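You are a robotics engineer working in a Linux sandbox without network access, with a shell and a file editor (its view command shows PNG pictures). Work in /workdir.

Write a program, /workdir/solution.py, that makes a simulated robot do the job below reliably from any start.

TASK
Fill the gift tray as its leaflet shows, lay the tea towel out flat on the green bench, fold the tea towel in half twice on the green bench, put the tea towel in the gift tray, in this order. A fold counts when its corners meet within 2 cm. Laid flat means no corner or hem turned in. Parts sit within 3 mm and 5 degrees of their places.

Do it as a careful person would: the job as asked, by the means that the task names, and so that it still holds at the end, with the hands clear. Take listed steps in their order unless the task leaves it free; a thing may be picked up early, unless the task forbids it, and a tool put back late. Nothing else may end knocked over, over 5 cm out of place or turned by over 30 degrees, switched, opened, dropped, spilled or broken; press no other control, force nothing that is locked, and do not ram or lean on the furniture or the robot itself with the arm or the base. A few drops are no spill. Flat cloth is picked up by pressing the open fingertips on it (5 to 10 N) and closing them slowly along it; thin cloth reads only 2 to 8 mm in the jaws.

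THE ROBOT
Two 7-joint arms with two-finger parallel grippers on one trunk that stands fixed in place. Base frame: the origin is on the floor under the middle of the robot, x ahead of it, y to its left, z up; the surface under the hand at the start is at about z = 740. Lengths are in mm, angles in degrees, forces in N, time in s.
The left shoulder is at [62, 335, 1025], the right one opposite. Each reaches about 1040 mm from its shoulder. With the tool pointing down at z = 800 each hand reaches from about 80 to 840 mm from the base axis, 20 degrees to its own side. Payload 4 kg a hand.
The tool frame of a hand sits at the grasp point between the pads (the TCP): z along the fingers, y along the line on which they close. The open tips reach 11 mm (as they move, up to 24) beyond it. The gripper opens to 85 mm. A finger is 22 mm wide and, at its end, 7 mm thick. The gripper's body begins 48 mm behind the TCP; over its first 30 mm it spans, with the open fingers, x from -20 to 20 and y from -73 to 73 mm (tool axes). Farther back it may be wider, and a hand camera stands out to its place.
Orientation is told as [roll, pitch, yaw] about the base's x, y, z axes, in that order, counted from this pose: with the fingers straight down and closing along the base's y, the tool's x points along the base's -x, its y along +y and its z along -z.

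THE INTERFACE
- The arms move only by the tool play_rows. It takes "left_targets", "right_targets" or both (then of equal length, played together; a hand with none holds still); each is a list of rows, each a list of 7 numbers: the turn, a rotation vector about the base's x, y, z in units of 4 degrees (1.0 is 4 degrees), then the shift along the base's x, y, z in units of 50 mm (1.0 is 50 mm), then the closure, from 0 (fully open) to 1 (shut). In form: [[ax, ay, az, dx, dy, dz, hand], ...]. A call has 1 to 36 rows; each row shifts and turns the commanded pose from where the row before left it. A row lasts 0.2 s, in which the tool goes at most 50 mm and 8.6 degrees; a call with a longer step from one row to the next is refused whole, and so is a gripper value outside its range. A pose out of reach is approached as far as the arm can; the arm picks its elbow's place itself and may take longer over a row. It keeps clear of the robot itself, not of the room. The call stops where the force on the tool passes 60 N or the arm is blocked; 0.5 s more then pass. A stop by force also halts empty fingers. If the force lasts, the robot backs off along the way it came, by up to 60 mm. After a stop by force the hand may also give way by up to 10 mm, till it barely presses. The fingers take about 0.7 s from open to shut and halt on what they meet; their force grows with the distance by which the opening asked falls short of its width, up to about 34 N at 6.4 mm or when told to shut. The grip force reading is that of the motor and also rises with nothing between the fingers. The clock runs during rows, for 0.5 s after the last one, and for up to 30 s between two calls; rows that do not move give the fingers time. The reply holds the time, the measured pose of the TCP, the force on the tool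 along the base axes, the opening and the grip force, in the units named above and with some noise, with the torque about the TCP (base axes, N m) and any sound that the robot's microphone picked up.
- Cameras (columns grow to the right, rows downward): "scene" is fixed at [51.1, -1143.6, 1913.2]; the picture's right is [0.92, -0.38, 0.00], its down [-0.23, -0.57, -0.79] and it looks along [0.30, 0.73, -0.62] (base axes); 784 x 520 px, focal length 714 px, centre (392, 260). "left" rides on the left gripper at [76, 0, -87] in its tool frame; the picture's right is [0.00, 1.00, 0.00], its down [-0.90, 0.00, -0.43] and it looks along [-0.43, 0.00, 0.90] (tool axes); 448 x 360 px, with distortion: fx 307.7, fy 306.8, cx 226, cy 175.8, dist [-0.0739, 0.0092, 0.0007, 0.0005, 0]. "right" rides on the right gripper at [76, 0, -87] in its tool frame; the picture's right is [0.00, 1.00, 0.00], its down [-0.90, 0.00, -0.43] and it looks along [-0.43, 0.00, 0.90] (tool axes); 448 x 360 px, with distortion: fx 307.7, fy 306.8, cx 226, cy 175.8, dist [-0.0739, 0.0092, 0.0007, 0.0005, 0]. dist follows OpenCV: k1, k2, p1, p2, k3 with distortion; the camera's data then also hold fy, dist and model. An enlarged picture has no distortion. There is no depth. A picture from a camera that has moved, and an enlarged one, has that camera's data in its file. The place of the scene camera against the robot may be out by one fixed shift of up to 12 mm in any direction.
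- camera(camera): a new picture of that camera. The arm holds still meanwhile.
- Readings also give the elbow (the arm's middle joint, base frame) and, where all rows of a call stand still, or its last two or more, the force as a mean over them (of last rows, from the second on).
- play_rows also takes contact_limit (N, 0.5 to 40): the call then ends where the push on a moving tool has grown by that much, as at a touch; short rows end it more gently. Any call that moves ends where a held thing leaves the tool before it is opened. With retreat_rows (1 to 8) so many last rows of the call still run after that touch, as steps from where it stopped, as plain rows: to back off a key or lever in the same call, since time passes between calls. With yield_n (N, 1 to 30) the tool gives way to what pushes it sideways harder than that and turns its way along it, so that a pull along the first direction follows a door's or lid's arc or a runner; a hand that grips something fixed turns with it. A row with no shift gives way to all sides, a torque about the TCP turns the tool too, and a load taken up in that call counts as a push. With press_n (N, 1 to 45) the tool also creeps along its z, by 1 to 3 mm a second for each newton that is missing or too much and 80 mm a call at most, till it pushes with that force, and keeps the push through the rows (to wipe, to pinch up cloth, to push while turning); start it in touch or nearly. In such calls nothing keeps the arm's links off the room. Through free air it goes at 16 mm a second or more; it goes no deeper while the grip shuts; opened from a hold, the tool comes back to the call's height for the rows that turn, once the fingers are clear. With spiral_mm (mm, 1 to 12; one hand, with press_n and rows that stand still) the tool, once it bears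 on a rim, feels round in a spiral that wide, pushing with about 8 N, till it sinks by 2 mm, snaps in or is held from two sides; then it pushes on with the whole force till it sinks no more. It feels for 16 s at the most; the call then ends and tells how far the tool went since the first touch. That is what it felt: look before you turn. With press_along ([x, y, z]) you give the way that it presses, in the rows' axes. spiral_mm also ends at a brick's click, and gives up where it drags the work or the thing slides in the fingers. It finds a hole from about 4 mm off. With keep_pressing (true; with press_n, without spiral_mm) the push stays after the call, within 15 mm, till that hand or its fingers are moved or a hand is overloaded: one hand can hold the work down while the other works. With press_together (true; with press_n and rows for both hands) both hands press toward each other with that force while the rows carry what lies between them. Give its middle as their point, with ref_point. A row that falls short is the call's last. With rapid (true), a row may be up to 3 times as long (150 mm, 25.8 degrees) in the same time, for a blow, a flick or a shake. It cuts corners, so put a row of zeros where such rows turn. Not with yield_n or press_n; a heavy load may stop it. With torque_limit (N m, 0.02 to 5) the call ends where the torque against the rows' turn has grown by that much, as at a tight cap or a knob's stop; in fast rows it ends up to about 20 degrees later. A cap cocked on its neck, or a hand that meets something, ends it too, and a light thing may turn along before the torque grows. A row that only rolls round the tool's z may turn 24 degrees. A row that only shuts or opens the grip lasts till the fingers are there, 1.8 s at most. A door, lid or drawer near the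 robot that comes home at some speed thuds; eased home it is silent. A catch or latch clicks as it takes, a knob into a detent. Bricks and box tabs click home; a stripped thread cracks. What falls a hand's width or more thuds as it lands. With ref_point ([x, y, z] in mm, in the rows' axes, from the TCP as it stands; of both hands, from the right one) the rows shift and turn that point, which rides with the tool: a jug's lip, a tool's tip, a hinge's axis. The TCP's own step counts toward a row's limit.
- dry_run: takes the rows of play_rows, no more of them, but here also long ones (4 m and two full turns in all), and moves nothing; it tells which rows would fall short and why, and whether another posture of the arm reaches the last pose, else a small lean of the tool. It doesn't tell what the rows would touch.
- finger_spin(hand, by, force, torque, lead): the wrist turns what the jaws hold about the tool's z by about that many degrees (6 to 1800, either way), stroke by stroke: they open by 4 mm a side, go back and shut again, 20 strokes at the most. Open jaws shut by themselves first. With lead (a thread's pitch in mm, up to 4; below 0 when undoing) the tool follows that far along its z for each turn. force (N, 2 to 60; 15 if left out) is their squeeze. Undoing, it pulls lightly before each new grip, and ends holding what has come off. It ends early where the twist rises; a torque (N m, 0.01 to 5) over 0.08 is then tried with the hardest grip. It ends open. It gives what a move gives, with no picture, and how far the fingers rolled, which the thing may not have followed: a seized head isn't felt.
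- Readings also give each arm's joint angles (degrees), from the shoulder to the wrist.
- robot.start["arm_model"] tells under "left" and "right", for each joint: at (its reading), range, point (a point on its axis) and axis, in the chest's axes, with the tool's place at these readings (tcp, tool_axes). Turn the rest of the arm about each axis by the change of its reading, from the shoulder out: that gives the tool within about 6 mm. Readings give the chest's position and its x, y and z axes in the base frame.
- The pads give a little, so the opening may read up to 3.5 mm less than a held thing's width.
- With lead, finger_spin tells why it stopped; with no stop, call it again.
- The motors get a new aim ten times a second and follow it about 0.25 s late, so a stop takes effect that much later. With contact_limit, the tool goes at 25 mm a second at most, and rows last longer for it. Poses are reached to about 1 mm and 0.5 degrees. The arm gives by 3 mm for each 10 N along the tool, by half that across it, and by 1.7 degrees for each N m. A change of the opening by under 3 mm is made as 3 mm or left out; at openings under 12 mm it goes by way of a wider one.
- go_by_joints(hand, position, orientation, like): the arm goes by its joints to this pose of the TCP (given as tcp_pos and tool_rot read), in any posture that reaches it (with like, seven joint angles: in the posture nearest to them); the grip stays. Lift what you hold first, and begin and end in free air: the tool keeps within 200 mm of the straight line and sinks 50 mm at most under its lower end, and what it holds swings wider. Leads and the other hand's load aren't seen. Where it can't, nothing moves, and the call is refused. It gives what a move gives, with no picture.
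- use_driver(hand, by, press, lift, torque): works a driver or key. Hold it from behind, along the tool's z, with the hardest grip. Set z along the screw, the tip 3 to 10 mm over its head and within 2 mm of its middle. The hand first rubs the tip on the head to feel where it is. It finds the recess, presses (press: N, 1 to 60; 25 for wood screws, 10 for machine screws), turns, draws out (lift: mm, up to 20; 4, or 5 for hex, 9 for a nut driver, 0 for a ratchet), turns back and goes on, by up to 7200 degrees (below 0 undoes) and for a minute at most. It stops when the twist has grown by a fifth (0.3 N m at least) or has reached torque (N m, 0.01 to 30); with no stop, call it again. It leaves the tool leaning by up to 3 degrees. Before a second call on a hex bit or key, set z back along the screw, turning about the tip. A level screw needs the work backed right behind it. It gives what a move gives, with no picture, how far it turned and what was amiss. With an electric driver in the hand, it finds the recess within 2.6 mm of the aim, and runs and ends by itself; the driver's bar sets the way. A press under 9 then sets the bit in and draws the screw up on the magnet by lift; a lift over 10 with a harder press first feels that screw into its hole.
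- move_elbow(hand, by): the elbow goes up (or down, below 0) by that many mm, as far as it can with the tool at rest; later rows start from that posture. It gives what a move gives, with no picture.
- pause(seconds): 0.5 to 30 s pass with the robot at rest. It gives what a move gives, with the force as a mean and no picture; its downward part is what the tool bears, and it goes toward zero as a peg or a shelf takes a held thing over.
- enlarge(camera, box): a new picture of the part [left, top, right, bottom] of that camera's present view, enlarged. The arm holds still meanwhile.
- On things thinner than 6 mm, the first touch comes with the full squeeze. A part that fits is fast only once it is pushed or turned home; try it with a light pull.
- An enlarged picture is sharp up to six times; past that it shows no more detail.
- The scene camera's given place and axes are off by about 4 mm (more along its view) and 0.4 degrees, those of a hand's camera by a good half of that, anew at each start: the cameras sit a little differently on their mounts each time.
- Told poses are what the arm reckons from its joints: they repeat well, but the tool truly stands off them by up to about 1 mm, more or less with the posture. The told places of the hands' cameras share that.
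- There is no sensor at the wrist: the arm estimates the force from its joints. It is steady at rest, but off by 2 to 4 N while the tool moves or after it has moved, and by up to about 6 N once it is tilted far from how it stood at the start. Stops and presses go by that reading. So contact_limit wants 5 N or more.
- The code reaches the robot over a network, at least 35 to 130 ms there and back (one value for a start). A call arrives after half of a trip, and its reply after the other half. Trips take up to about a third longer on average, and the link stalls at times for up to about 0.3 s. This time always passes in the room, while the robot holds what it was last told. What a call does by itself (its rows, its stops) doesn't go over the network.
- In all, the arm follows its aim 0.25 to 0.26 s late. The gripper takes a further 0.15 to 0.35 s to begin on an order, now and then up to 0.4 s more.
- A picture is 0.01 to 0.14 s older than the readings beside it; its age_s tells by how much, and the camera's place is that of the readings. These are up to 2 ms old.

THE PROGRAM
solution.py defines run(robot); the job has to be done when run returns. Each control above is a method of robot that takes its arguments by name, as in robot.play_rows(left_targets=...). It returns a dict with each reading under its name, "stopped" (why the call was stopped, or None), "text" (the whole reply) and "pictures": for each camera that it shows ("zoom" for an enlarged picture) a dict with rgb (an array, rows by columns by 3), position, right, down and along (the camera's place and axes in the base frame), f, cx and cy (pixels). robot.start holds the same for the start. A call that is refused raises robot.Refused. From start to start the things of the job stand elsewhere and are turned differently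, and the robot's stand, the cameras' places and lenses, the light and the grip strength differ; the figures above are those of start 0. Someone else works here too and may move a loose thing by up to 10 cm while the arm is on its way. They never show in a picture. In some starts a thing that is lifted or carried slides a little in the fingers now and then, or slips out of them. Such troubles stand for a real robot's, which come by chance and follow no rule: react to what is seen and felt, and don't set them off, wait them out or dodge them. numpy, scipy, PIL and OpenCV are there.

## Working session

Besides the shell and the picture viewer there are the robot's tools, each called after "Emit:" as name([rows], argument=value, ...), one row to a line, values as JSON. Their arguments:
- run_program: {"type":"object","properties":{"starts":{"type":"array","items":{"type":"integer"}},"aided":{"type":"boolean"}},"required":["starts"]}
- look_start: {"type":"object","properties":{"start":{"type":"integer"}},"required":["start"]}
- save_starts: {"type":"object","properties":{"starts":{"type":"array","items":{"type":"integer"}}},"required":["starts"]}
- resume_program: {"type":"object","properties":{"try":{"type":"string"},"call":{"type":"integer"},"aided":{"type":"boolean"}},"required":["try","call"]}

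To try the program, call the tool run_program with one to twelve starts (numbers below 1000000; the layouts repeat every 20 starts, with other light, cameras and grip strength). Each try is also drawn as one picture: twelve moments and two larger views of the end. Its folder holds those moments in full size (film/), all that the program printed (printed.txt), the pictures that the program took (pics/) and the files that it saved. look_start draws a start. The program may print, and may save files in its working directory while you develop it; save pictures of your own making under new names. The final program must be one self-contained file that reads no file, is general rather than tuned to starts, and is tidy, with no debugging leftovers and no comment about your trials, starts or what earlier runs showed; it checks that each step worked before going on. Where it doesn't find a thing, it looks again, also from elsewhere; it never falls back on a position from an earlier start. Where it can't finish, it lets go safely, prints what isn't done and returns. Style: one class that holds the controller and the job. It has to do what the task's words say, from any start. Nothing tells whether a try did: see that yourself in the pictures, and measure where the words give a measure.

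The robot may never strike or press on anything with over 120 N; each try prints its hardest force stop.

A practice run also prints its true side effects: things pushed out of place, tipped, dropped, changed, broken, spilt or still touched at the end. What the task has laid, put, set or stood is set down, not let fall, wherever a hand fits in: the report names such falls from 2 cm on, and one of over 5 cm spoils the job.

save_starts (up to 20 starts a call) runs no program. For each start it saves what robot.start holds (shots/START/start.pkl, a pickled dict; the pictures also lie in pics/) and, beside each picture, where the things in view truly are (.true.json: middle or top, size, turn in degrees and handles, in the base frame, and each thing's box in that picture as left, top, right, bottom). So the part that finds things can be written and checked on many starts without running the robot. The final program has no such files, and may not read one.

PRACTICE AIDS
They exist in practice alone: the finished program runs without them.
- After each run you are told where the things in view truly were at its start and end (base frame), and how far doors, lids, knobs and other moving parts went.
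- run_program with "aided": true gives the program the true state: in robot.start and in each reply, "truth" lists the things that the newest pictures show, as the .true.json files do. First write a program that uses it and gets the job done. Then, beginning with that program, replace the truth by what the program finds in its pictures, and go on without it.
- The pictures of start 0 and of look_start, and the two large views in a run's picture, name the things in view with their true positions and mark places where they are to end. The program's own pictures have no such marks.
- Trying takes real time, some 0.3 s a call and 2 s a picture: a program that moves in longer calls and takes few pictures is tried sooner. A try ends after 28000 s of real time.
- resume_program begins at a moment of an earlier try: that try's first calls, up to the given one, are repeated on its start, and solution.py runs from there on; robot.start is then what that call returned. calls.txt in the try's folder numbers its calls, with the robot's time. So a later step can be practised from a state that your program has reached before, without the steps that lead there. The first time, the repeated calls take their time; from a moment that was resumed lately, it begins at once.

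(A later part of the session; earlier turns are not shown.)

```bash
cd /workdir && cat dev/30_see.py dev/40_room.py
```

```text
    # ------------------------------------------------------------------ seeing

    def picture(self, hand, around=None, radius=None):
        """A new picture from a hand at rest; with a point and a radius, that spot enlarged."""
        if around is None:
            picture = dict(self.call("camera", camera=hand)["pictures"][hand])
        else:
            lens = self.lens(hand, self.position(hand), self.axes(hand))
            size = np.array(lens["rgb"].shape[1::-1], float)
            half = np.minimum(radius * lens["f"] / ((around - lens["position"]) @ lens["along"]) * size / size[1], size / 2)
            middle = np.clip(self.project(lens, around), half, size - half)
            box = [int(value) for value in (*(middle - half), *(middle + half))]
            picture = dict(self.call("enlarge", camera=hand, box=box)["pictures"]["zoom"])
        return self.develop(picture, hand, self.position(hand), self.opening(hand))

    def lens(self, hand, position, axes):
        """The data of a hand's camera for some pose of the tool."""
        turned = axes @ Rotation.from_euler("y", -CAMERA_PITCH, degrees=True).as_matrix()
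        return dict(self.robot.start["pictures"][hand], position=position + axes @ (CAMERA + self.mount_error[hand]),
                    right=turned[:, 1], down=-turned[:, 0], along=turned[:, 2])

    def develop(self, picture, hand, position, opening):
        """Adds the tool's pose, the tints and the mask of what the hand's own fingers leave free."""
        axes = np.column_stack([-picture["down"], picture["right"], picture["along"]])
        axes = axes @ Rotation.from_euler("y", CAMERA_PITCH, degrees=True).as_matrix()
        picture.update(hand=hand, tcp=position, axes=axes, opening=opening,
                       position=position + axes @ (CAMERA + self.mount_error[hand]))
        logs = np.log(cv2.GaussianBlur(picture["rgb"].astype(np.float32), (0, 0), 0.6) + 4.0)
        tint = np.dstack([logs[..., 0] - logs[..., 1], logs[..., 2] - logs[..., 1], logs[..., 1]])
        if hand not in self.bench_tint:
            green = (tint[..., 0] + tint[..., 1] < -0.25) & (tint[..., 0] < -0.1) & (tint[..., 2] > 4.1)
            self.bench_tint[hand] = np.median(tint[green], axis=0)
        picture["tint"] = tint - self.bench_tint[hand]
        free = np.ones(tint.shape[:2], np.uint8)
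        half, tip = opening / 2, self.tip_length(opening)
        pad = (13.0, ((half - 0.5, tip + 1), (half + 17, tip + 1), (half - 0.5, tip - 40), (half + 17, tip - 40)))
        knuckle = (20.0, ((half + 4, tip - 36), (half + 38, tip - 34), (half, tip - 50), (80.0, -62.0)))
        for width, corners in (pad, knuckle):
            for side in (-1.0, 1.0):
                outline = np.array([[x, side * y, z] for x in (-width, width) for y, z in corners])
                pixels = np.clip(self.project(picture, position + outline @ axes.T), -20000, 20000)
                cv2.fillConvexPoly(free, cv2.convexHull(pixels.astype(np.int32)), 0)
        picture["free"] = free.astype(np.float32)
        return picture

    def calibrate(self, hand, pictures):
        """Finds how far a camera is off its nominal place from where it sees the open fingers' dark pads."""
        tip = self.tip_length(FULL_OPENING)
        x, y = np.arange(-8.0, 17.0, 0.1), np.arange(33.0, 56.0, 0.1)
        corners = []
        for side in (-1.0, 1.0):
            plane = np.stack(np.meshgrid(x, side * y, tip, indexing="ij"), -1)[:, :, 0]
            view = np.max([self.sample(picture, picture["tcp"] + plane @ picture["axes"].T, "tint")[0][..., 2] for picture in pictures], axis=0)
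            inner = y[np.argmin(ndimage.gaussian_filter1d(view[np.abs(x + 2) < 3].mean(axis=0), 3, order=1))]
            front = x[np.argmax(ndimage.gaussian_filter1d(view[:, np.abs(y - inner - 2.0) < 0.5].mean(axis=1), 3, order=1))]
            corners.append([front, side * inner])
        seen = np.mean(corners, axis=0)
        scale = (corners[1][1] - corners[0][1]) / FULL_OPENING
        true = np.array([*((TIP_FRONT, 0.0) - (seen - CAMERA[:2]) / scale), tip - (tip - CAMERA[2]) / scale])
        self.mount_error[hand] = np.clip(true - CAMERA, -5.0, 5.0)
        self.note('mount', hand, self.mount_error[hand], np.array(corners).ravel())  #DBG

    @staticmethod
    def tip_length(opening):
        """How far the fingertips reach beyond the TCP."""
        return 24.3 - 0.93 * (57.0 - np.sqrt(57.0 ** 2 - (opening / 2 - 4.7) ** 2))

    @staticmethod
    def project(picture, points):
        offset = np.asarray(points, float) - picture["position"]
        depth = np.maximum(offset @ picture["along"], 1.0)
        x, y = offset @ picture["right"] / depth, offset @ picture["down"] / depth
        if "dist" in picture:
            k1, k2, p1, p2, k3 = picture["dist"]
            square = np.minimum(x * x + y * y, 1.5)
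            gain = 1 + square * (k1 + square * (k2 + square * k3))
            x, y = (x * gain + 2 * p1 * x * y + p2 * (square + 2 * x * x),
                    y * gain + 2 * p2 * x * y + p1 * (square + 2 * y * y))
        return np.stack([picture["cx"] + picture["f"] * x, picture["cy"] + picture.get("fy", picture["f"]) * y], -1)

    def sample(self, picture, points, *layers):
        """The values of some layers of a picture where an array of points shows in it."""
        pixels = self.project(picture, points).astype(np.float32)
        return [cv2.remap(picture[layer] if isinstance(layer, str) else layer, pixels[..., 0], pixels[..., 1], cv2.INTER_LINEAR)
                for layer in layers]

    def from_above(self, pictures, height, grid=None):
        """The tints on a level plane, each from the picture that sees it most steeply, and where any does."""
        grid = self.grid if grid is None else grid
        points = np.dstack([grid, np.full(grid.shape[:2], height)])
        tints, best = np.zeros(points.shape, np.float32), np.full(grid.shape[:2], np.inf)
        for picture in pictures:
            tint, free = self.sample(picture, points, "tint", "free")
            slant = np.linalg.norm(grid - picture["position"][:2], axis=-1) / (picture["position"][2] - height)
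            better = (free > 0.99) & (slant < best)
            tints[better], best[better] = tint[better], slant[better]
        return tints, best < 1.3

    @staticmethod
    def likeness(tints, tint, spread):
        return np.exp(-((tints[..., 0] - tint[0]) ** 2 + (tints[..., 1] - tint[1]) ** 2) / spread ** 2).astype(np.float32)

    @staticmethod
    def is_green(tints):
        return (tints[..., 0] < 0.13) & (tints[..., 0] + 0.5 * tints[..., 1] < 0.13) & (np.abs(tints[..., 1] + 0.05) < 0.2)

    @staticmethod
    def is_red(tints):
        return (tints[..., 0] > 0.68) & (tints[..., 1] > -0.25)

    @staticmethod
    def disc(radius, cell=CELL):
        size = int(np.ceil(radius / cell))
        return (np.hypot(*np.mgrid[-size:size + 1, -size:size + 1]) * cell <= radius).astype(np.uint8)

    @staticmethod
    def largest(mask):
        labels, count = ndimage.label(mask)
        return labels == 1 + np.argmax(np.bincount(labels.ravel())[1:]) if count else np.zeros(mask.shape, bool)

    def in_tray_frame(self, points):
        along = self.direction(self.tray[2])
        return (np.asarray(points)[..., :2] - self.tray[:2]) @ np.array([along, [-along[1], along[0]]]).T

    def tray_point(self, point):
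        along = self.direction(self.tray[2])
        return self.tray[:2] + np.asarray(point) @ np.array([along, [-along[1], along[0]]])

    def find_tray(self, pictures):
        """The tray's middle and heading, from its wooden floor and rim around the green insert."""
        tints, seen = self.from_above(pictures, BENCH + TRAY_HEIGHT)
        wood = np.minimum(1.5 * self.likeness(tints, WOOD, 0.17), 1.0)
        image = np.where(seen, wood - self.is_green(tints), 0.0).astype(np.float32)

        def match(angle, scale):
            size = int(225 / CELL / scale)
            offsets = np.stack(np.mgrid[-size:size + 1, -size:size + 1], -1) * CELL * scale
            along, across = offsets @ self.direction(angle), offsets @ self.direction(angle + 90)
            out = np.maximum(np.abs(along), np.abs(across))
            model = np.select([out > TRAY_HALF + 12, out > TRAY_HALF, out > TRAY_HALF - 8, along > INSERT_EDGE],
                              [0.0, -2.0, np.where(along > INSERT_EDGE, 6.0, 2.0), -0.6], 0.2).astype(np.float32)
            scores = cv2.filter2D(image[::scale, ::scale], -1, model, borderType=cv2.BORDER_CONSTANT) / np.abs(model).sum()
            best = np.unravel_index(np.argmax(scores), scores.shape)
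            return scores[best], (*self.grid[::scale, ::scale][best], angle)

        angles = np.arange(0.0, 360.0, 4.0) if self.tray is None else self.tray[2] + np.arange(-24.0, 25.0, 4.0)
        rough = max(match(angle, 2) for angle in angles)[1][2]
        score, tray = max(match(angle, 1) for angle in np.arange(rough - 4.0, rough + 4.1, 0.5))
        self.note('tray', round(score, 2), np.array(tray))  #DBG
        return np.array(tray) if score > 0.45 else None

    def spot_part(self, name, pictures, base=BENCH):
        """Where a round patch of the part's tint and size stands clear of its surroundings."""
        part, found = PARTS[name], []
        inner = self.disc(part.spot[0]).astype(np.float32)
        outer = self.disc(part.radius + 13).astype(np.float32)
        hole = self.disc(part.radius + 5)
        outer -= np.pad(hole, (len(outer) - len(hole)) // 2)
        for picture in pictures:
            tints, seen = self.from_above([picture], base + part.height - part.spot[1])
            like = self.likeness(tints, part.tint, 0.45 if name == "jar" else 0.16) * seen
            if name == "jar":
                like *= np.clip((tints[..., 0] - 0.3) / 0.25, 0.0, 1.0) * (tints[..., 1] > -0.08)
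            around = 1.5 * like + 0.5 * (seen & ~self.is_green(tints))
            scores = cv2.filter2D(like, -1, inner / inner.sum()) - cv2.filter2D(around.astype(np.float32), -1, outer / outer.sum())
            scores[self.heights > BENCH + 45] = -1.0
            for other, place in self.places.items():
                if other != name and other in self.placed:
                    scores[np.linalg.norm(self.grid - place[:2], axis=-1) < 20] = -1.0
            best = np.unravel_index(np.argmax(scores), scores.shape)
            found.append((scores[best], *self.grid[best]))
        score, *place = max(found)
        self.note('spot', name, np.round(np.array(found), 2).tolist())  #DBG
        return self.at(place, base + part.height) if score > 0.3 else None

    def fit_rings(self, picture, rings, guess, reach, ways=None, normal=UP):
        """Fits circles about one axis to the edges in a picture.

        Their middle is sought within reach of the guess along two ways (level ones if left out).
        Gives the middle and the share of the circles that lies on an edge.
        """
        image = cv2.GaussianBlur(picture["rgb"].astype(np.float32), (0, 0), 1.0)
        first = self.unit(np.cross([0.0, 1.0, 0.0], normal))
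        plane = np.array([first, np.cross(normal, first)])
        ways = plane if ways is None else np.asarray(ways)
        spokes = self.direction(np.arange(0, 360, 4)).T @ plane
        outline = np.concatenate([radius * spokes - below * normal for radius, below in rings])
        spokes = np.tile(spokes, (len(rings), 1))

        def edges(middles, width):
            """The contrast across each arc of 20 degrees; clutter cancels out along an arc."""
            points = middles[:, None] + outline
            outside, free = self.sample(picture, points + width * spokes, image, "free")
            inside, = self.sample(picture, points - width * spokes, image)
            step = (outside - inside) / (np.linalg.norm(outside + inside, axis=-1, keepdims=True) + 60.0)
            step = np.clip(step, -0.06, 0.06).reshape(len(middles), -1, 5, 3)
            contrast = np.maximum(np.linalg.norm(step.mean(axis=2), axis=-1) - 0.5 * np.linalg.norm(step.std(axis=2), axis=-1), 0.0)
            return np.where(free.reshape(step.shape[:3]).min(axis=2) > 0.99, contrast, np.nan)

        def score(middles, width):
            contrast = np.nan_to_num(edges(middles, width), nan=0.006)
            return (contrast / (contrast + 0.02)).mean(axis=1)

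        steps = np.arange(-reach, reach + 0.1, 0.5)
        middles = guess + np.stack(np.meshgrid(steps, steps), -1).reshape(-1, 2) @ ways
        scores = np.concatenate([score(chunk, 0.5) for chunk in np.array_split(middles, 1 + len(middles) // 1000)])
        middle = middles[np.argmax(scores)]
        best = optimize.minimize(lambda v: -score((middle + v @ ways)[None], 0.3)[0], np.zeros(2), method="Nelder-Mead",
                                 options={"initial_simplex": 0.3 * np.eye(3, 2, -1), "xatol": 0.02})
        middle = middle + best.x @ ways
        contrast = edges(middle[None], 0.5)[0].reshape(len(rings), -1)
        visible = ~np.isnan(contrast).any(axis=0)
        share = (contrast[:, visible].max(axis=0) > 0.012).sum() / max(visible.sum(), 0.6 * visible.size)
        self.debug_rings(picture, middle + outline, share, -best.fun, (rings, guess, reach, ways, normal))  #DBG
        return middle, share

    def take_posture(self):
        """Brings both arms over the bench with the elbows upright, clear of the wall."""
        self.set_opening(HANDS, FULL_OPENING)
        self.rise(1000.0)
        for hand, (position, attitude, joints) in HOME.items():
            if abs(self.state[hand + "_joint angles"][2] - joints[2]) > 12.0:
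                self.go(hand, position, attitude)
                self.call("go_by_joints", hand=hand, position=list(position), orientation=list(attitude[::-1]), like=list(joints))

    def survey(self):
        """Looks over the bench with both hands and maps what stands on it."""
        self.take_posture()
        pictures = []
        for left, right in ((240, -170), (90, -370), (-60, -420)):
            self.move({"left": ((450, left, 1110), (90, 0, 0)), "right": ((470, right, 1110), (-90, 0, 0))}, still=2)
            pictures += [self.picture(hand) for hand in HANDS]
        if self.heights is None:
            for hand in HANDS:
                self.calibrate(hand, [picture for picture in pictures if picture["hand"] == hand])
            pictures = [self.develop(picture, picture["hand"], picture["tcp"], picture["opening"]) for picture in pictures]
        self.map_bench(pictures)
        self.dump('survey', ([{k: v for k, v in p.items() if k not in ('tint', 'free')} for p in pictures], self.truth))  #DBG
        return pictures

    def map_bench(self, pictures):
        """Finds the bench's edges and the tray, and bounds the heights of the other large things."""
        tints, seen = self.from_above(pictures, BENCH)
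        green = self.is_green(tints) & seen
        bench = self.largest(cv2.morphologyEx(green.astype(np.uint8), cv2.MORPH_OPEN, self.disc(3)))
        self.front = self.grid[np.argmax(bench.sum(axis=1) > 100), 0, 0] + 8.0
        wall = self.grid[0, np.flatnonzero(bench.sum(axis=0) > 8)[-1], 1] + 2.0
        tray = self.find_tray(pictures)
        self.tray = self.tray if tray is None else tray
        things = seen & ~green & (self.grid[..., 0] > self.front + 6) & (self.grid[..., 1] < wall - 14)
        in_tray = np.zeros(MAP_SHAPE, bool)
        if self.tray is not None:
            out = np.abs(self.in_tray_frame(self.grid)).max(axis=-1)
            things &= out > TRAY_HALF + 18
            in_tray = out < TRAY_HALF + 2
            wall = max(wall, self.grid[in_tray][:, 1].max())
        towel = self.towel_mask(tints, seen)
        large = cv2.morphologyEx((things & ~towel).astype(np.uint8), cv2.MORPH_CLOSE, self.disc(4))
        large = cv2.morphologyEx(ndimage.binary_fill_holes(large).astype(np.uint8), cv2.MORPH_OPEN, self.disc(36))
        large = cv2.dilate(large, self.disc(16)) & things
        large = ndimage.binary_fill_holes(cv2.morphologyEx(large, cv2.MORPH_CLOSE, self.disc(4)))
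        shirts = self.likeness(tints, PARTS["votive"].tint, 0.4) > 0.3
        self.heights = np.full(MAP_SHAPE, BENCH)
        labels, count = ndimage.label(large)
        for label in range(1, count + 1):
            thing = labels == label
            hidden = thing | ~seen
            top = 130.0 if shirts[thing].mean() > 0.5 else 270.0
            self.heights[thing] += np.minimum(20.0 + 2.0 * CELL * ndimage.distance_transform_edt(hidden), top)[thing]
        if self.tray is not None:
            self.heights[in_tray] = BENCH + TRAY_HEIGHT
            self.heights[out < TRAY_HALF - 12] = BENCH + INSERT_TOP
            self.heights[(out < TRAY_HALF - 12) & (self.in_tray_frame(self.grid)[..., 0] < INSERT_EDGE - 4)] = BENCH + TRAY_FLOOR
        self.heights[self.grid[..., 1] > wall] = 2000.0
        self.heap = np.minimum(2.0 * CELL * ndimage.distance_transform_edt(towel), 100.0) + 15.0 * towel
        self.note('front', self.front, 'wall', wall)  #DBG

    def towel_mask(self, tints, seen, cell=CELL):
        """The towel: the largest red patch, with the white stripes between."""
        red = self.is_red(tints) & seen
        near = cv2.dilate(red.astype(np.uint8), self.disc(13, cell)) > 0
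        cloth = near & seen & (tints[..., 0] + tints[..., 1] > 0.24) & (tints[..., 1] > -0.06) | red
        cloth = cv2.morphologyEx(cloth.astype(np.uint8), cv2.MORPH_CLOSE, self.disc(2, cell))
        labels, count = ndimage.label(cloth)
        reds = np.bincount(labels[red], minlength=count + 1)
        reds[0] = 0
        return (labels == np.argmax(reds)) & (reds.max() * cell ** 2 > 2000)

    # ------------------------------------------------------------------ keeping clear

    def outline(self, opening):
        """Points on the outside of a hand, its wrist and the part that it carries, in the tool frame."""
        half, tip = opening / 2, self.tip_length(opening)
        points = [[x, side * y, z] for side in (-1, 1) for x, y, z in (
            (11, half, tip), (-11, half, tip), (11, half + 8, tip), (-11, half + 8, tip), (0, half + 14, tip - 6),
            (17, half + 33, tip - 42), (-17, half + 33, tip - 42), (17, 70, -62), (-17, 70, -62), (0, 75, -90),
            (20, 12, -48), (-20, 12, -48), (-56, 20, -82), (-56, 20, -120), (68, 16, -94), (93, 16, -82),
            (101, 16, -103), (83, 48, -140))]
        for back, radius in ((105, 40), (200, 40), (310, 52)):
            points += [[*(radius * self.direction(angle)), -back] for angle in range(0, 360, 45)]
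        return np.vstack([points, self.load])

    def obstacles(self, near, skip=(), towel=True):
        """What stands around a place, as columns (x, y, top)."""
        heights = np.maximum(self.heights, BENCH + self.heap) if towel else self.heights.copy()
        for name, top in self.places.items():
            if name not in skip:
                inside = np.linalg.norm(self.grid - top[:2], axis=-1) < PARTS[name].radius + 2
                heights[inside] = np.maximum(heights[inside], top[2])
        grid, heights = self.grid[::2, ::2], ndimage.maximum_filter(heights, 2)[::2, ::2]
        keep = (heights > BENCH + 1) & (np.linalg.norm(grid - near[:2], axis=-1) < 230)
        return np.vstack([np.column_stack([grid[keep], heights[keep]]), [near[0], near[1], 0.0]]).astype(np.float32)

    def clearance(self, columns, position, attitude, opening):
        points = (position + self.outline(opening) @ self.axes_of(attitude).T).astype(np.float32)
        gaps = points[:, None] - columns[columns[:, 2] > points[:, 2].min() - 40]
        gaps[..., 2] = np.maximum(gaps[..., 2], 0.0)
        return float(np.sqrt((gaps ** 2).sum(axis=-1).min(initial=1600.0)))

    def best_attitude(self, hand, point, reach, opening, tilts, skip=(), prefer=90.0):
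        """The (merit, attitude) that leaves most room when the spot at reach along the fingers is at the point."""
        columns, options = self.obstacles(point, skip), [(-np.inf, None)]
        for tilt in tilts:
            for yaw in range(0, 360, 10):
                attitude = np.array([yaw, tilt, 0.0])
                position = point - reach * self.axes_of(attitude)[:, 2]
                if self.reaches(hand, position, attitude) and self.reaches(hand, position + 100 * UP, attitude):
                    room = min(self.clearance(columns, position, attitude, opening), 14.0)
                    options.append((room - 0.02 * abs(self.wrap(yaw - prefer)) - 0.2 * abs(tilt), attitude))
        return max(options, key=lambda option: option[0])

    def rise(self, height=930.0):
        """Lifts whichever hands are lower than this, straight up."""
        low = {hand: (self.at(self.position(hand), height), None) for hand in HANDS if self.position(hand)[2] < height - 5}
        if low:
            self.move(low)

    def travel(self, hand, position, attitude, still=0, skip=()):
        """Goes up, across and down to a pose, by way of the bench's middle where the straight way is tight."""
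        here, now = self.position(hand), self.attitude(hand)
        turn = np.array([self.yaw_change(hand, position, attitude[0]), attitude[1] - now[1], attitude[2] - now[2]])
        routes = []
        for lift in (0.0, 20.0, 40.0, 70.0, 110.0):
            level = max(here[2], position[2]) + lift
            start, end = (self.at(here, level), now), (self.at(position, level), now + turn)
            middle = self.at(np.clip((here[:2] + position[:2]) / 2, (400, -200), (480, 220)), level)
            routes += [[start, end], [start, (middle, now), (middle, now + turn), end]]
        rooms = []
        for route in routes:
            rooms.append(min(self.room_along(hand, first, second, skip) for first, second in zip(route, route[1:])))
            if rooms[-1] > 8.0:
                break
        self.note('travel', hand, position, attitude, np.array(rooms))  #DBG
        stops = [*routes[int(np.argmax(np.array(rooms) - 0.3 * np.arange(len(rooms))))], (position, attitude)]
        stops = [stop for stop, before in zip(stops, [(here, now)] + stops)
                 if np.linalg.norm(stop[0] - before[0]) + np.abs(self.wrap(stop[1] - before[1])).sum() > 0.5] or stops[-1:]
        for number, stop in enumerate(stops, 1):
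            reply = self.go(hand, *stop, still=still if number == len(stops) else 0)
            if reply["stopped"]:
                return False
        return True

    def room_along(self, hand, first, second, skip):
        count = 2 + int(np.linalg.norm(second[0] - first[0]) / 40 + abs(second[1][0] - first[1][0]) / 20)
        room = np.inf
        for part in np.linspace(0.0, 1.0, count):
            position, attitude = (a + part * (b - a) for a, b in zip(first, second))
            wrist = np.linalg.norm(position - WRIST * self.axes_of(attitude)[:, 2] - SHOULDER[hand])
            room = min(room, wrist - 245.0, self.clearance(self.obstacles(position, skip), position, attitude, self.opening(hand)))
        return room
```

```bash
cd /workdir && cat dev/50_fill.py dev/dbg.py exp/c7.py
```

```text
    # ------------------------------------------------------------------ filling the tray

    def fill_tray(self):
        self.take_stock()
        for name, well, under in STEPS:
            for _ in range(5):
                if self.fit_part(name, well, under):
                    break
                self.take_stock()
            else:
                raise Failed(f"the {name} is not in its place")

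    def take_stock(self):
        """Finds the tray and the parts that are still to be put in."""
        pictures = self.survey()
        if self.tray is None:
            raise Failed("the gift tray was not found")
        for name, well, _ in STEPS:
            if name in self.placed:
                self.places[name][:2] = self.tray_point(WELLS[well][0])
            else:
                self.places.pop(name, None)
                top = self.spot_part(name, pictures)
                if top is not None:
                    self.places[name] = top
        self.note('stock', self.tray, self.places)  #DBG

    def plan_part(self, name, goal, under):
        """The attitudes for picking a part up and for setting it down; they share one tilt."""
        part, plans = PARTS[name], []
        tip = self.tip_length(2 * part.radius)
        for tilt in (0.0, -8.0, -15.0):
            put = self.best_attitude("left", goal - part.grip * UP, tip, 2 * part.radius + 10, [tilt], (name, under))
            if put[1] is not None:
                pick = self.best_attitude("left", self.places[name] - part.grip * UP, tip, 2 * part.radius + 20, [tilt], (name,), put[1][0])
                plans.append((min(pick[0], put[0]) + 0.1 * (pick[0] + put[0]), pick[1], put[1]))
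                if plans[-1][0] > 13.0:
                    break
        merit, pick, put = max(plans + [(-np.inf, None, None)], key=lambda plan: plan[0])
        self.note('plan', name, plans)  #DBG
        if pick is None:
            raise Failed(f"the {name} is out of reach")
        return pick, put

    def grip_pose(self, name, top, attitude):
        """Where the TCP stands when the hand holds a part whose top is at this point."""
        part = PARTS[name]
        lowest = 11.0 * abs(np.sin(np.radians(attitude[1])))
        return top - (part.grip - lowest) * UP - self.tip_length(2 * part.radius) * self.axes_of(attitude)[:, 2]

    def fit_part(self, name, well, under):
        """Takes one part to its place. False when it has to be looked for again."""
        part = PARTS[name]
        if name not in self.places:
            return False
        goal = self.at(self.tray_point(WELLS[well][0]), BENCH + SEAT[name] + part.height)
        for _ in range(3):
            plan = self.approach_part(name, goal, under)
            if plan is None:
                return False
            held = self.grasp_part(name, plan[0])
            if held is not None:
                return self.insert_part(name, well, under, goal, plan[1], held)
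        return False

    def approach_part(self, name, goal, under):
        """Brings the open hand over the part, following it if it was moved. Gives the plan."""
        part = PARTS[name]
        for _ in range(4):
            pick, put = self.plan_part(name, goal, under)
            planned = self.places[name]
            hover = self.grip_pose(name, planned, pick)
            self.rise(880.0)
            self.closure["left"] = 0.0
            self.travel("left", self.at(hover, max(hover[2] + 90.0, 880.0)), pick, still=2)
            top = self.spot_part(name, [self.picture("left")], planned[2] - part.height)
            if top is None:
                return None
            self.places[name] = top
            if np.linalg.norm(top - planned) < 25:
                top, share = self.fit_rings(self.picture("left", top, part.radius + 22), part.rings, top, 10.0)
                self.note('over', name, top, share); self.true_part(name)  #DBG
                if share < 0.7:
                    return None
                self.places[name] = top
                return pick, put
        return None

    def grasp_part(self, name, attitude):
        """Goes down around the part and shuts on it. Gives its top and its axis in the tool frame."""
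        part, top = PARTS[name], self.places[name]
        self.closure["left"] = 1.0 - (2 * part.radius + 20) / FULL_OPENING
        self.go("left", self.grip_pose(name, top, attitude) + (part.grip + 25) * UP, attitude, still=2)
        top, share = self.fit_rings(self.picture("left", top, part.radius + 16), part.rings, top, 5.0)
        self.note('near', name, top, share)  #DBG
        if share < 0.7:
            return None
        position = self.grip_pose(name, top, attitude)
        self.go("left", position + (part.grip + 8) * UP, attitude)
        if self.go("left", position, attitude, contact_limit=7)["stopped"]:
            return None
        self.set_opening(["left"], 2 * part.radius - 6, rows=4)
        self.set_opening(["left"], 0.0)
        self.settle("left")
        if not self.holding(name):
            self.release(name)
            return None
        axes = self.axes("left")
        grasped = axes.T @ (top - self.position("left")) * (1.0, 0.0, 1.0)
        return grasped, self.sag(name, grasped, axes.T @ UP), axes.T @ UP

    def sag(self, name, top, axis):
        """How far the held part shows below where it was taken; its distance from the camera is left open."""
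        picture = self.picture("left", self.position("left") + self.axes("left") @ top, PARTS[name].radius + 18)
        top, axis = picture["tcp"] + picture["axes"] @ top, picture["axes"] @ axis
        ways = np.array([-axis, 0.3 * self.unit(top - picture["position"])])
        seen, share = self.fit_rings(picture, PARTS[name].rings, top + 4.0 * ways[0], 8.0, ways, axis)
        self.note('sag', name, np.linalg.lstsq(ways.T, seen - top, rcond=None)[0], share); self.true_part(name)  #DBG
        return np.linalg.lstsq(ways.T, seen - top, rcond=None)[0][0]

    def release(self, name):
        """Opens just wide enough and draws the hand straight up."""
        self.load = np.zeros((0, 3))
        self.set_opening(["left"], 2 * PARTS[name].radius + 11, rows=3)
        self.settle("left")
        self.shift("left", (PARTS[name].grip + 14) * UP, step=20.0)

    def holding(self, name):
        return abs(self.opening("left") - (2 * PARTS[name].radius - 0.7)) < 3.0 and self.state["left_gripper_force"] > 8.0

    def look_pose(self, goal, attitude, foot_above_mouth):
        """The lowest pose beside a part's place from which the camera sees past the carried part."""
        aside = self.axes_of(attitude)[:, 1]
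        aside = aside * np.sign(aside[:2] @ (self.tray[:2] - goal[:2] + 1e-3))
        columns = self.obstacles(goal)
        for lift in np.arange(30.0, 120.0, 10.0) - foot_above_mouth:
            for side in (70.0, -70.0):
                look = goal + side * aside + lift * UP
                if self.reaches("left", look, attitude) and self.clearance(columns, look, attitude, self.opening("left")) > 9.0:
                    return look
        return goal + 70.0 * aside + 100.0 * UP

    def insert_part(self, name, well, under, goal, attitude, held):
        """Carries the held part over its place, lines the two up in the same camera and sets it in."""
        part = PARTS[name]
        grasped, first_sag, axis = held
        source = self.position("left"), self.attitude("left")
        across = np.cross([0.0, 1.0, 0.0], axis)
        self.load = np.array([grasped - part.height * axis + part.radius * (c * across + [0.0, s, 0.0])
                              for c, s in self.direction(np.arange(0, 360, 45)).T])
        del self.places[name]
        if under:
            rings, mouth = PARTS[under].rings, self.places[under].copy()
        else:
            radius = WELLS[well][1]
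            rings, mouth = ((radius + CHAMFER, 0.0), (radius, CHAMFER)), self.at(goal, BENCH + INSERT_TOP)
        depth = mouth[2] - (goal[2] - part.height)
        look = self.look_pose(self.at(mouth, goal[2]) - self.axes_of(attitude) @ grasped, attitude, -depth)
        self.shift("left", 15.0 * UP, step=15.0)
        for _ in range(3):
            if not (self.holding(name) and self.travel("left", look, attitude, still=2) and self.holding(name)):
                break
            mouth, share = self.fit_rings(self.picture("left", mouth, rings[0][0] + 20), rings, mouth, 10.0)
            slide = max(self.sag(name, grasped, axis) - first_sag, 0.0)
            self.note('mouth', name, mouth, share, 'tray frame', self.true_tray_frame(mouth), 'slide', round(slide, 1))  #DBG
            if share < 0.7:
                break
            goal = self.at(mouth, goal[2])
            home = goal - self.axes_of(attitude) @ (grasped - slide * axis)
            self.go("left", self.at(home, look[2]), attitude)
            if self.seat_part(name, home, attitude, depth, under):
                self.release(name)
                return self.confirm_part(name, under, goal, attitude)
            self.go("left", self.at(home, look[2]), attitude, step=25.0)
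        self.put_back(name, *source)
        return False

    def seat_part(self, name, home, attitude, depth, under):
        """Lowers the part till it bears, feeling for the hole if it stands on the rim."""
        self.clicked = False
        self.go("left", home + (depth + 10.0) * UP, attitude, step=25.0)
        self.go("left", home + (depth + 6.0) * UP, attitude, still=1)
        if not self.holding(name):
            return False
        self.go("left", home - 6.0 * UP, attitude, contact_limit=6, step=4.0)
        high = self.position("left")[2] - home[2]
        self.note('touch, high by', high)  #DBG
        down = [0.0, 0.0, -1.0]
        if high > max(depth - 6.0, 5.0) and self.holding(name):
            self.play({"left": []}, still=4, press_n=8, press_along=down, spiral_mm=5)
        elif under or high > 2.0:
            self.play({"left": []}, still=3, press_n=10, press_along=down)
        high = self.position("left")[2] - home[2]
        self.note('pressed, high by', high)  #DBG
        return self.holding(name) and high < (5.0 if under else 3.5)

    def confirm_part(self, name, under, goal, attitude):
        """Checks that a part that was let go stands in its place, and presses a closure till it clicks."""
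        self.settle("left")
        top, share = self.fit_rings(self.picture("left", goal, PARTS[name].radius + 16), PARTS[name].rings, goal, 7.0)
        self.note('placed', name, top - goal, share, 'clicked', self.clicked); self.true_part(name)  #DBG
        if share < 0.65 or np.linalg.norm(top - goal) > 5.0:
            return False
        self.places[name] = goal
        if under and not self.clicked:
            self.press_home(name, attitude)
            if not self.clicked:
                return False
        self.placed.append(name)
        return True

    def press_home(self, name, attitude):
        """Presses a closure with the shut fingertips till it clicks."""
        self.set_opening(["left"], 0.0)
        touch = self.places[name] - self.tip_length(0.0) * self.axes_of(attitude)[:, 2]
        self.go("left", touch + 14.0 * UP, attitude)
        self.go("left", touch - 6.0 * UP, attitude, contact_limit=6, step=4.0)
        self.note('press touch high by', self.position("left")[2] - touch[2])  #DBG
        for force in (32, 42):
            if not self.clicked:
                self.play({"left": []}, still=6, press_n=force, press_along=[0.0, 0.0, -1.0])
        self.go("left", touch + 40.0 * UP, attitude)

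    def put_back(self, name, position, attitude):
        """Sets a part that is still in the hand down where it came from."""
        if self.holding(name):
            self.travel("left", position + 15.0 * UP, attitude)
            self.go("left", position - 10.0 * UP, attitude, contact_limit=6, step=4.0)
        self.release(name)


import json, pickle, time, traceback
np.set_printoptions(precision=1, suppress=True, linewidth=250)
class Dev(GiftTrayJob):
    def __init__(self, robot):
        self.f = open('log.txt', 'w'); self.n = 0; self.truth = {}; self.t0 = time.time(); self.k = 0
        super().__init__(robot); self.take(robot.start)
    def take(self, r):
        for o in r.get('truth') or []:
            self.truth[o['name'] + ('_top' if 'top' in o else '')] = o
    def note(self, *a):
        print('#', *a, file=self.f, flush=True)
    def call(self, control, **k):
        self.n += 1
        try: r = super().call(control, **k)
        except Exception as e:
            self.note('REFUSED', control, e); self.n -= 1; raise
        self.take(r)
        if 'left_tcp_pos' in r:
            hs = [h for h in HANDS if h + '_targets' in k or k.get('hand') == h] or HANDS
            o = {a: b for a, b in k.items() if 'targets' not in a}
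            s = f"[{self.n} t{r['t']:.0f}] " + ('' if control == 'play_rows' else control + ' ') + (str(o) if o else '')
            for h in hs:
                s += f" {h[0].upper()} p{r[h+'_tcp_pos']} a{[round(v) for v in r[h+'_tool_rot'][::-1]]} F{r[h+'_wrist_force']} o{r[h+'_opening']} g{r[h+'_gripper_force']} j3={r[h+'_joint angles'][2]:.0f} j7={r[h+'_joint angles'][6]:.0f} ey={r[h+'_elbow'][1]:.0f}".replace(', ', ' ')
            extra = [l for l in r['text'].split('\n') if not l.startswith(('t:', 'left_', 'right_', 'chest', 'left joints', 'right joints'))]
            print(s, ' | '.join(extra), file=self.f, flush=True)
        return r
    def dump(self, name, obj):
        self.k += 1; pickle.dump(obj, open(f'{self.k:03d}_{name}.pkl', 'wb'))
    def show(self, name, im):
        self.k += 1; cv2.imwrite(f'{self.k:03d}_{name}.jpg', np.clip(im, 0, 255).astype(np.uint8)[:, :, ::-1]); self.note('saved', f'{self.k:03d}_{name}')
    def true_towel(self):
        if not self.truth: return None
        t = self.truth.get('tea towel')
        if t: self.note('TRUE towel', np.array(t['own_corners']).astype(int).tolist(), t['lies_open'], t['top_z']); return np.array(t['own_corners'])
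def run(robot):
    j = Dev(robot)
    try: experiment(j)
    except Exception: j.note(traceback.format_exc()); print('CRASH', traceback.format_exc()[-300:])
    j.note('real time', round(time.time() - j.t0))
def _debug_rings(self, picture, pts, share, score, args):
    self.dump('ring', ({k: v for k, v in picture.items() if k not in ('tint', 'free')}, args, self.mount_error, dict(self.truth))); self.k -= 1
    im = picture['rgb'].copy()
    im[picture['free'] < 0.5] //= 2
    for u, v in self.project(picture, pts[::2]):
        cv2.circle(im, (int(round(u)), int(round(v))), 1, (255, 0, 255), -1)
    cv2.putText(im, f'{share:.2f} {score:.2f}', (5, 350), 0, 0.6, (255, 255, 0), 2)
    self.show('ring', im)
Dev.debug_rings = _debug_rings
NAMES = dict(zip(PARTS, ['candle tin', 'tin lid', 'match jar', 'jar cork', 'beeswax votive']))
def _true_part(self, name):
    o = self.truth.get(NAMES[name])
    if o: self.note('TRUE', name, o['centre'], o['foot_top_z'], 'tilt', o['tilt'], 'yaw', o['yaw'])
def _true_tray_frame(self, p):
    o = self.truth.get('gift tray')
    if not o: return None
    a = self.direction(o['yaw']); d = p[:2] - o['centre'][:2]
    return np.array([d @ a, d @ [-a[1], a[0]]])
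Dev.true_part = _true_part; Dev.true_tray_frame = _true_tray_frame
def _snap(self, name, cams=('scene',), box=(170, 0, 690, 345)):
    for c in cams:
        r = self.call('enlarge', camera=c, box=list(box)) if c == 'scene' else self.call('camera', camera=c)
        self.show(name, r['pictures']['zoom' if c == 'scene' else c]['rgb'])
    return self.true_towel()
Dev.snap = _snap
def _xpinch(self, goals, width=42.0, rows=12, force=7):
    hands = list(goals)
    for h in hands: self.closure[h] = 1 - width / 85
    self.move({h: (self.at(p, max(860.0, self.position(h)[2])), (y, 0, 0)) for h, (p, y) in goals.items()})
    self.move({h: (self.at(p, 800.0), (y, 0, 0)) for h, (p, y) in goals.items()}, still=1)
    for h, (p, y) in goals.items():
        self.go(h, self.at(p, 755.0), (y, 0, 0), contact_limit=6, step=5.0)
    vals = np.r_[[1 - width / 85] * 2, np.linspace(1 - width / 85, 1, rows), 1, 1]
    self.closure.update({h: 1.0 for h in hands})
    self.play_rows({h: [[0.0] * 6 + [v] for v in vals] for h in hands}, press_n=force)
Dev.xpinch = _xpinch

def _resume(self):
    for h in HANDS: self.closure[h] = 1.0 if self.opening(h) < 12 else 1 - min(self.opening(h) / 85, 1)
Dev.resume = _resume
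def _hpinch(self, goals, force=7, lean=0):
    """goals: hand -> (hem point, inward unit, yaw, width, inner, stay)"""
    for h, (p, u, y, w, i, stay) in goals.items(): self.closure[h] = 1 - w / 85
    pos = {h: p + (i - w / 2) * u for h, (p, u, y, w, i, stay) in goals.items()}
    self.move({h: (self.at(pos[h], max(830.0, self.position(h)[2])), (g[2], 0, 0)) for h, g in goals.items()})
    self.move({h: (self.at(pos[h], 790.0), (g[2], 0, 0)) for h, g in goals.items()}, still=1)
    self.move({h: (self.at(pos[h], 742.0 + self.tip_length(g[3])), (g[2], 0, 0)) for h, g in goals.items()}, step=12)
    self.play({h: [] for h in goals}, still=3, press_n=force)
    n = 8; rows = {}
    for h, (p, u, y, w, i, stay) in goals.items():
        ws = np.r_[np.linspace(w, 8, n), 0, 0, 0, 0]; d = -np.diff(np.r_[w, ws]) / 2 * stay
        rows[h] = [[0, 0, 0, *(a * u / 50), 0, 1 - b / 85] for a, b in zip(d, ws)]
        self.closure[h] = 1.0
    self.play_rows(rows, press_n=force)
    assert all(self.opening(h) > 1 for h in goals)
Dev.hpinch = _hpinch
def _arc(self, ends, rise, low=772.0):
    path = {}
    for h, q in ends.items():
        p = self.position(h); a = self.attitude(h); path[h] = []
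        for t in np.linspace(0, 1, 21)[1:]:
            s = (1 - np.cos(np.pi * t)) / 2
            path[h].append((self.at(p[:2] + (q - p[:2]) * s, p[2] + (low - p[2]) * t + rise * np.sin(np.pi * t)), a))
    self.play(path, still=1)
Dev.arc = _arc
def experiment(j):
    j.resume()
    def look():
        j.picture('right'); return np.array(j.truth['tea towel']['own_corners'])
    c=look()
    A,B,C,D=c[:,:2]
    f=j.unit(A+D-B-C); e=j.unit(A-D); y=j.heading(-f)
    j.hpinch({'left':(B-17*e,f,y+90,36,28,0),'right':(C+17*e,f,y-90,42,32,0)})
    c=j.snap('pinched',('left','right')); A,B,C,D=c[:,:2]
    j.arc({'left':A-17*e-14*f,'right':D+17*e-16*f},115)
    j.snap('over',('left','right'))
    j.set_opening(HANDS,36)
    j.move({h:(j.position(h)+(0,0,40)+j.at(10*f,0),None) for h in HANDS}); j.rise(900)
    j.move({'left':((430,250,1000),(90,0,0)),'right':((380,-130,1100),(-90,12,0))},still=2)
    c=j.snap('fold1',('right',)); A,B,C,D=c[:,:2]
    j.note('FOLD1',j.n)
    g=j.unit(A+B-C-D); s=np.array([g[1],-g[0]])
    j.hpinch({'right':((C+D)/2+70*s,g,j.heading(g)-90,40,32,0)})
    c=j.snap('pinched',('right',)); A,B,C,D=c[:,:2]
    j.arc({'right':(A+B)/2+70*s-16*g},170,776)
    j.snap('over',('right',))
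    j.set_opening(['right'],40)
    j.shift('right',j.at(10*g,40)); j.rise(900)
    j.move({'right':((380,-20,1000),(-90,20,0))},still=2)
    c=j.snap('fold2',('right',)); A,B,C,D=c[:,:2]
    j.note('FOLD2',j.n)
    j.go('right',(450,-330,1000),(-90,0,0))
    sp=(A+B+C+D)/4+70*s-208*g
    j.hpinch({'left':(sp,g,j.heading(g)+90,46,32,0)})
    j.snap('pinched',('left',))
    j.go('left',j.at(sp+120*g,1030),step=20,still=3)
    j.go('right',(380,-260,900),(-90,60,0),still=2)
    j.snap('hang',('right',))
```

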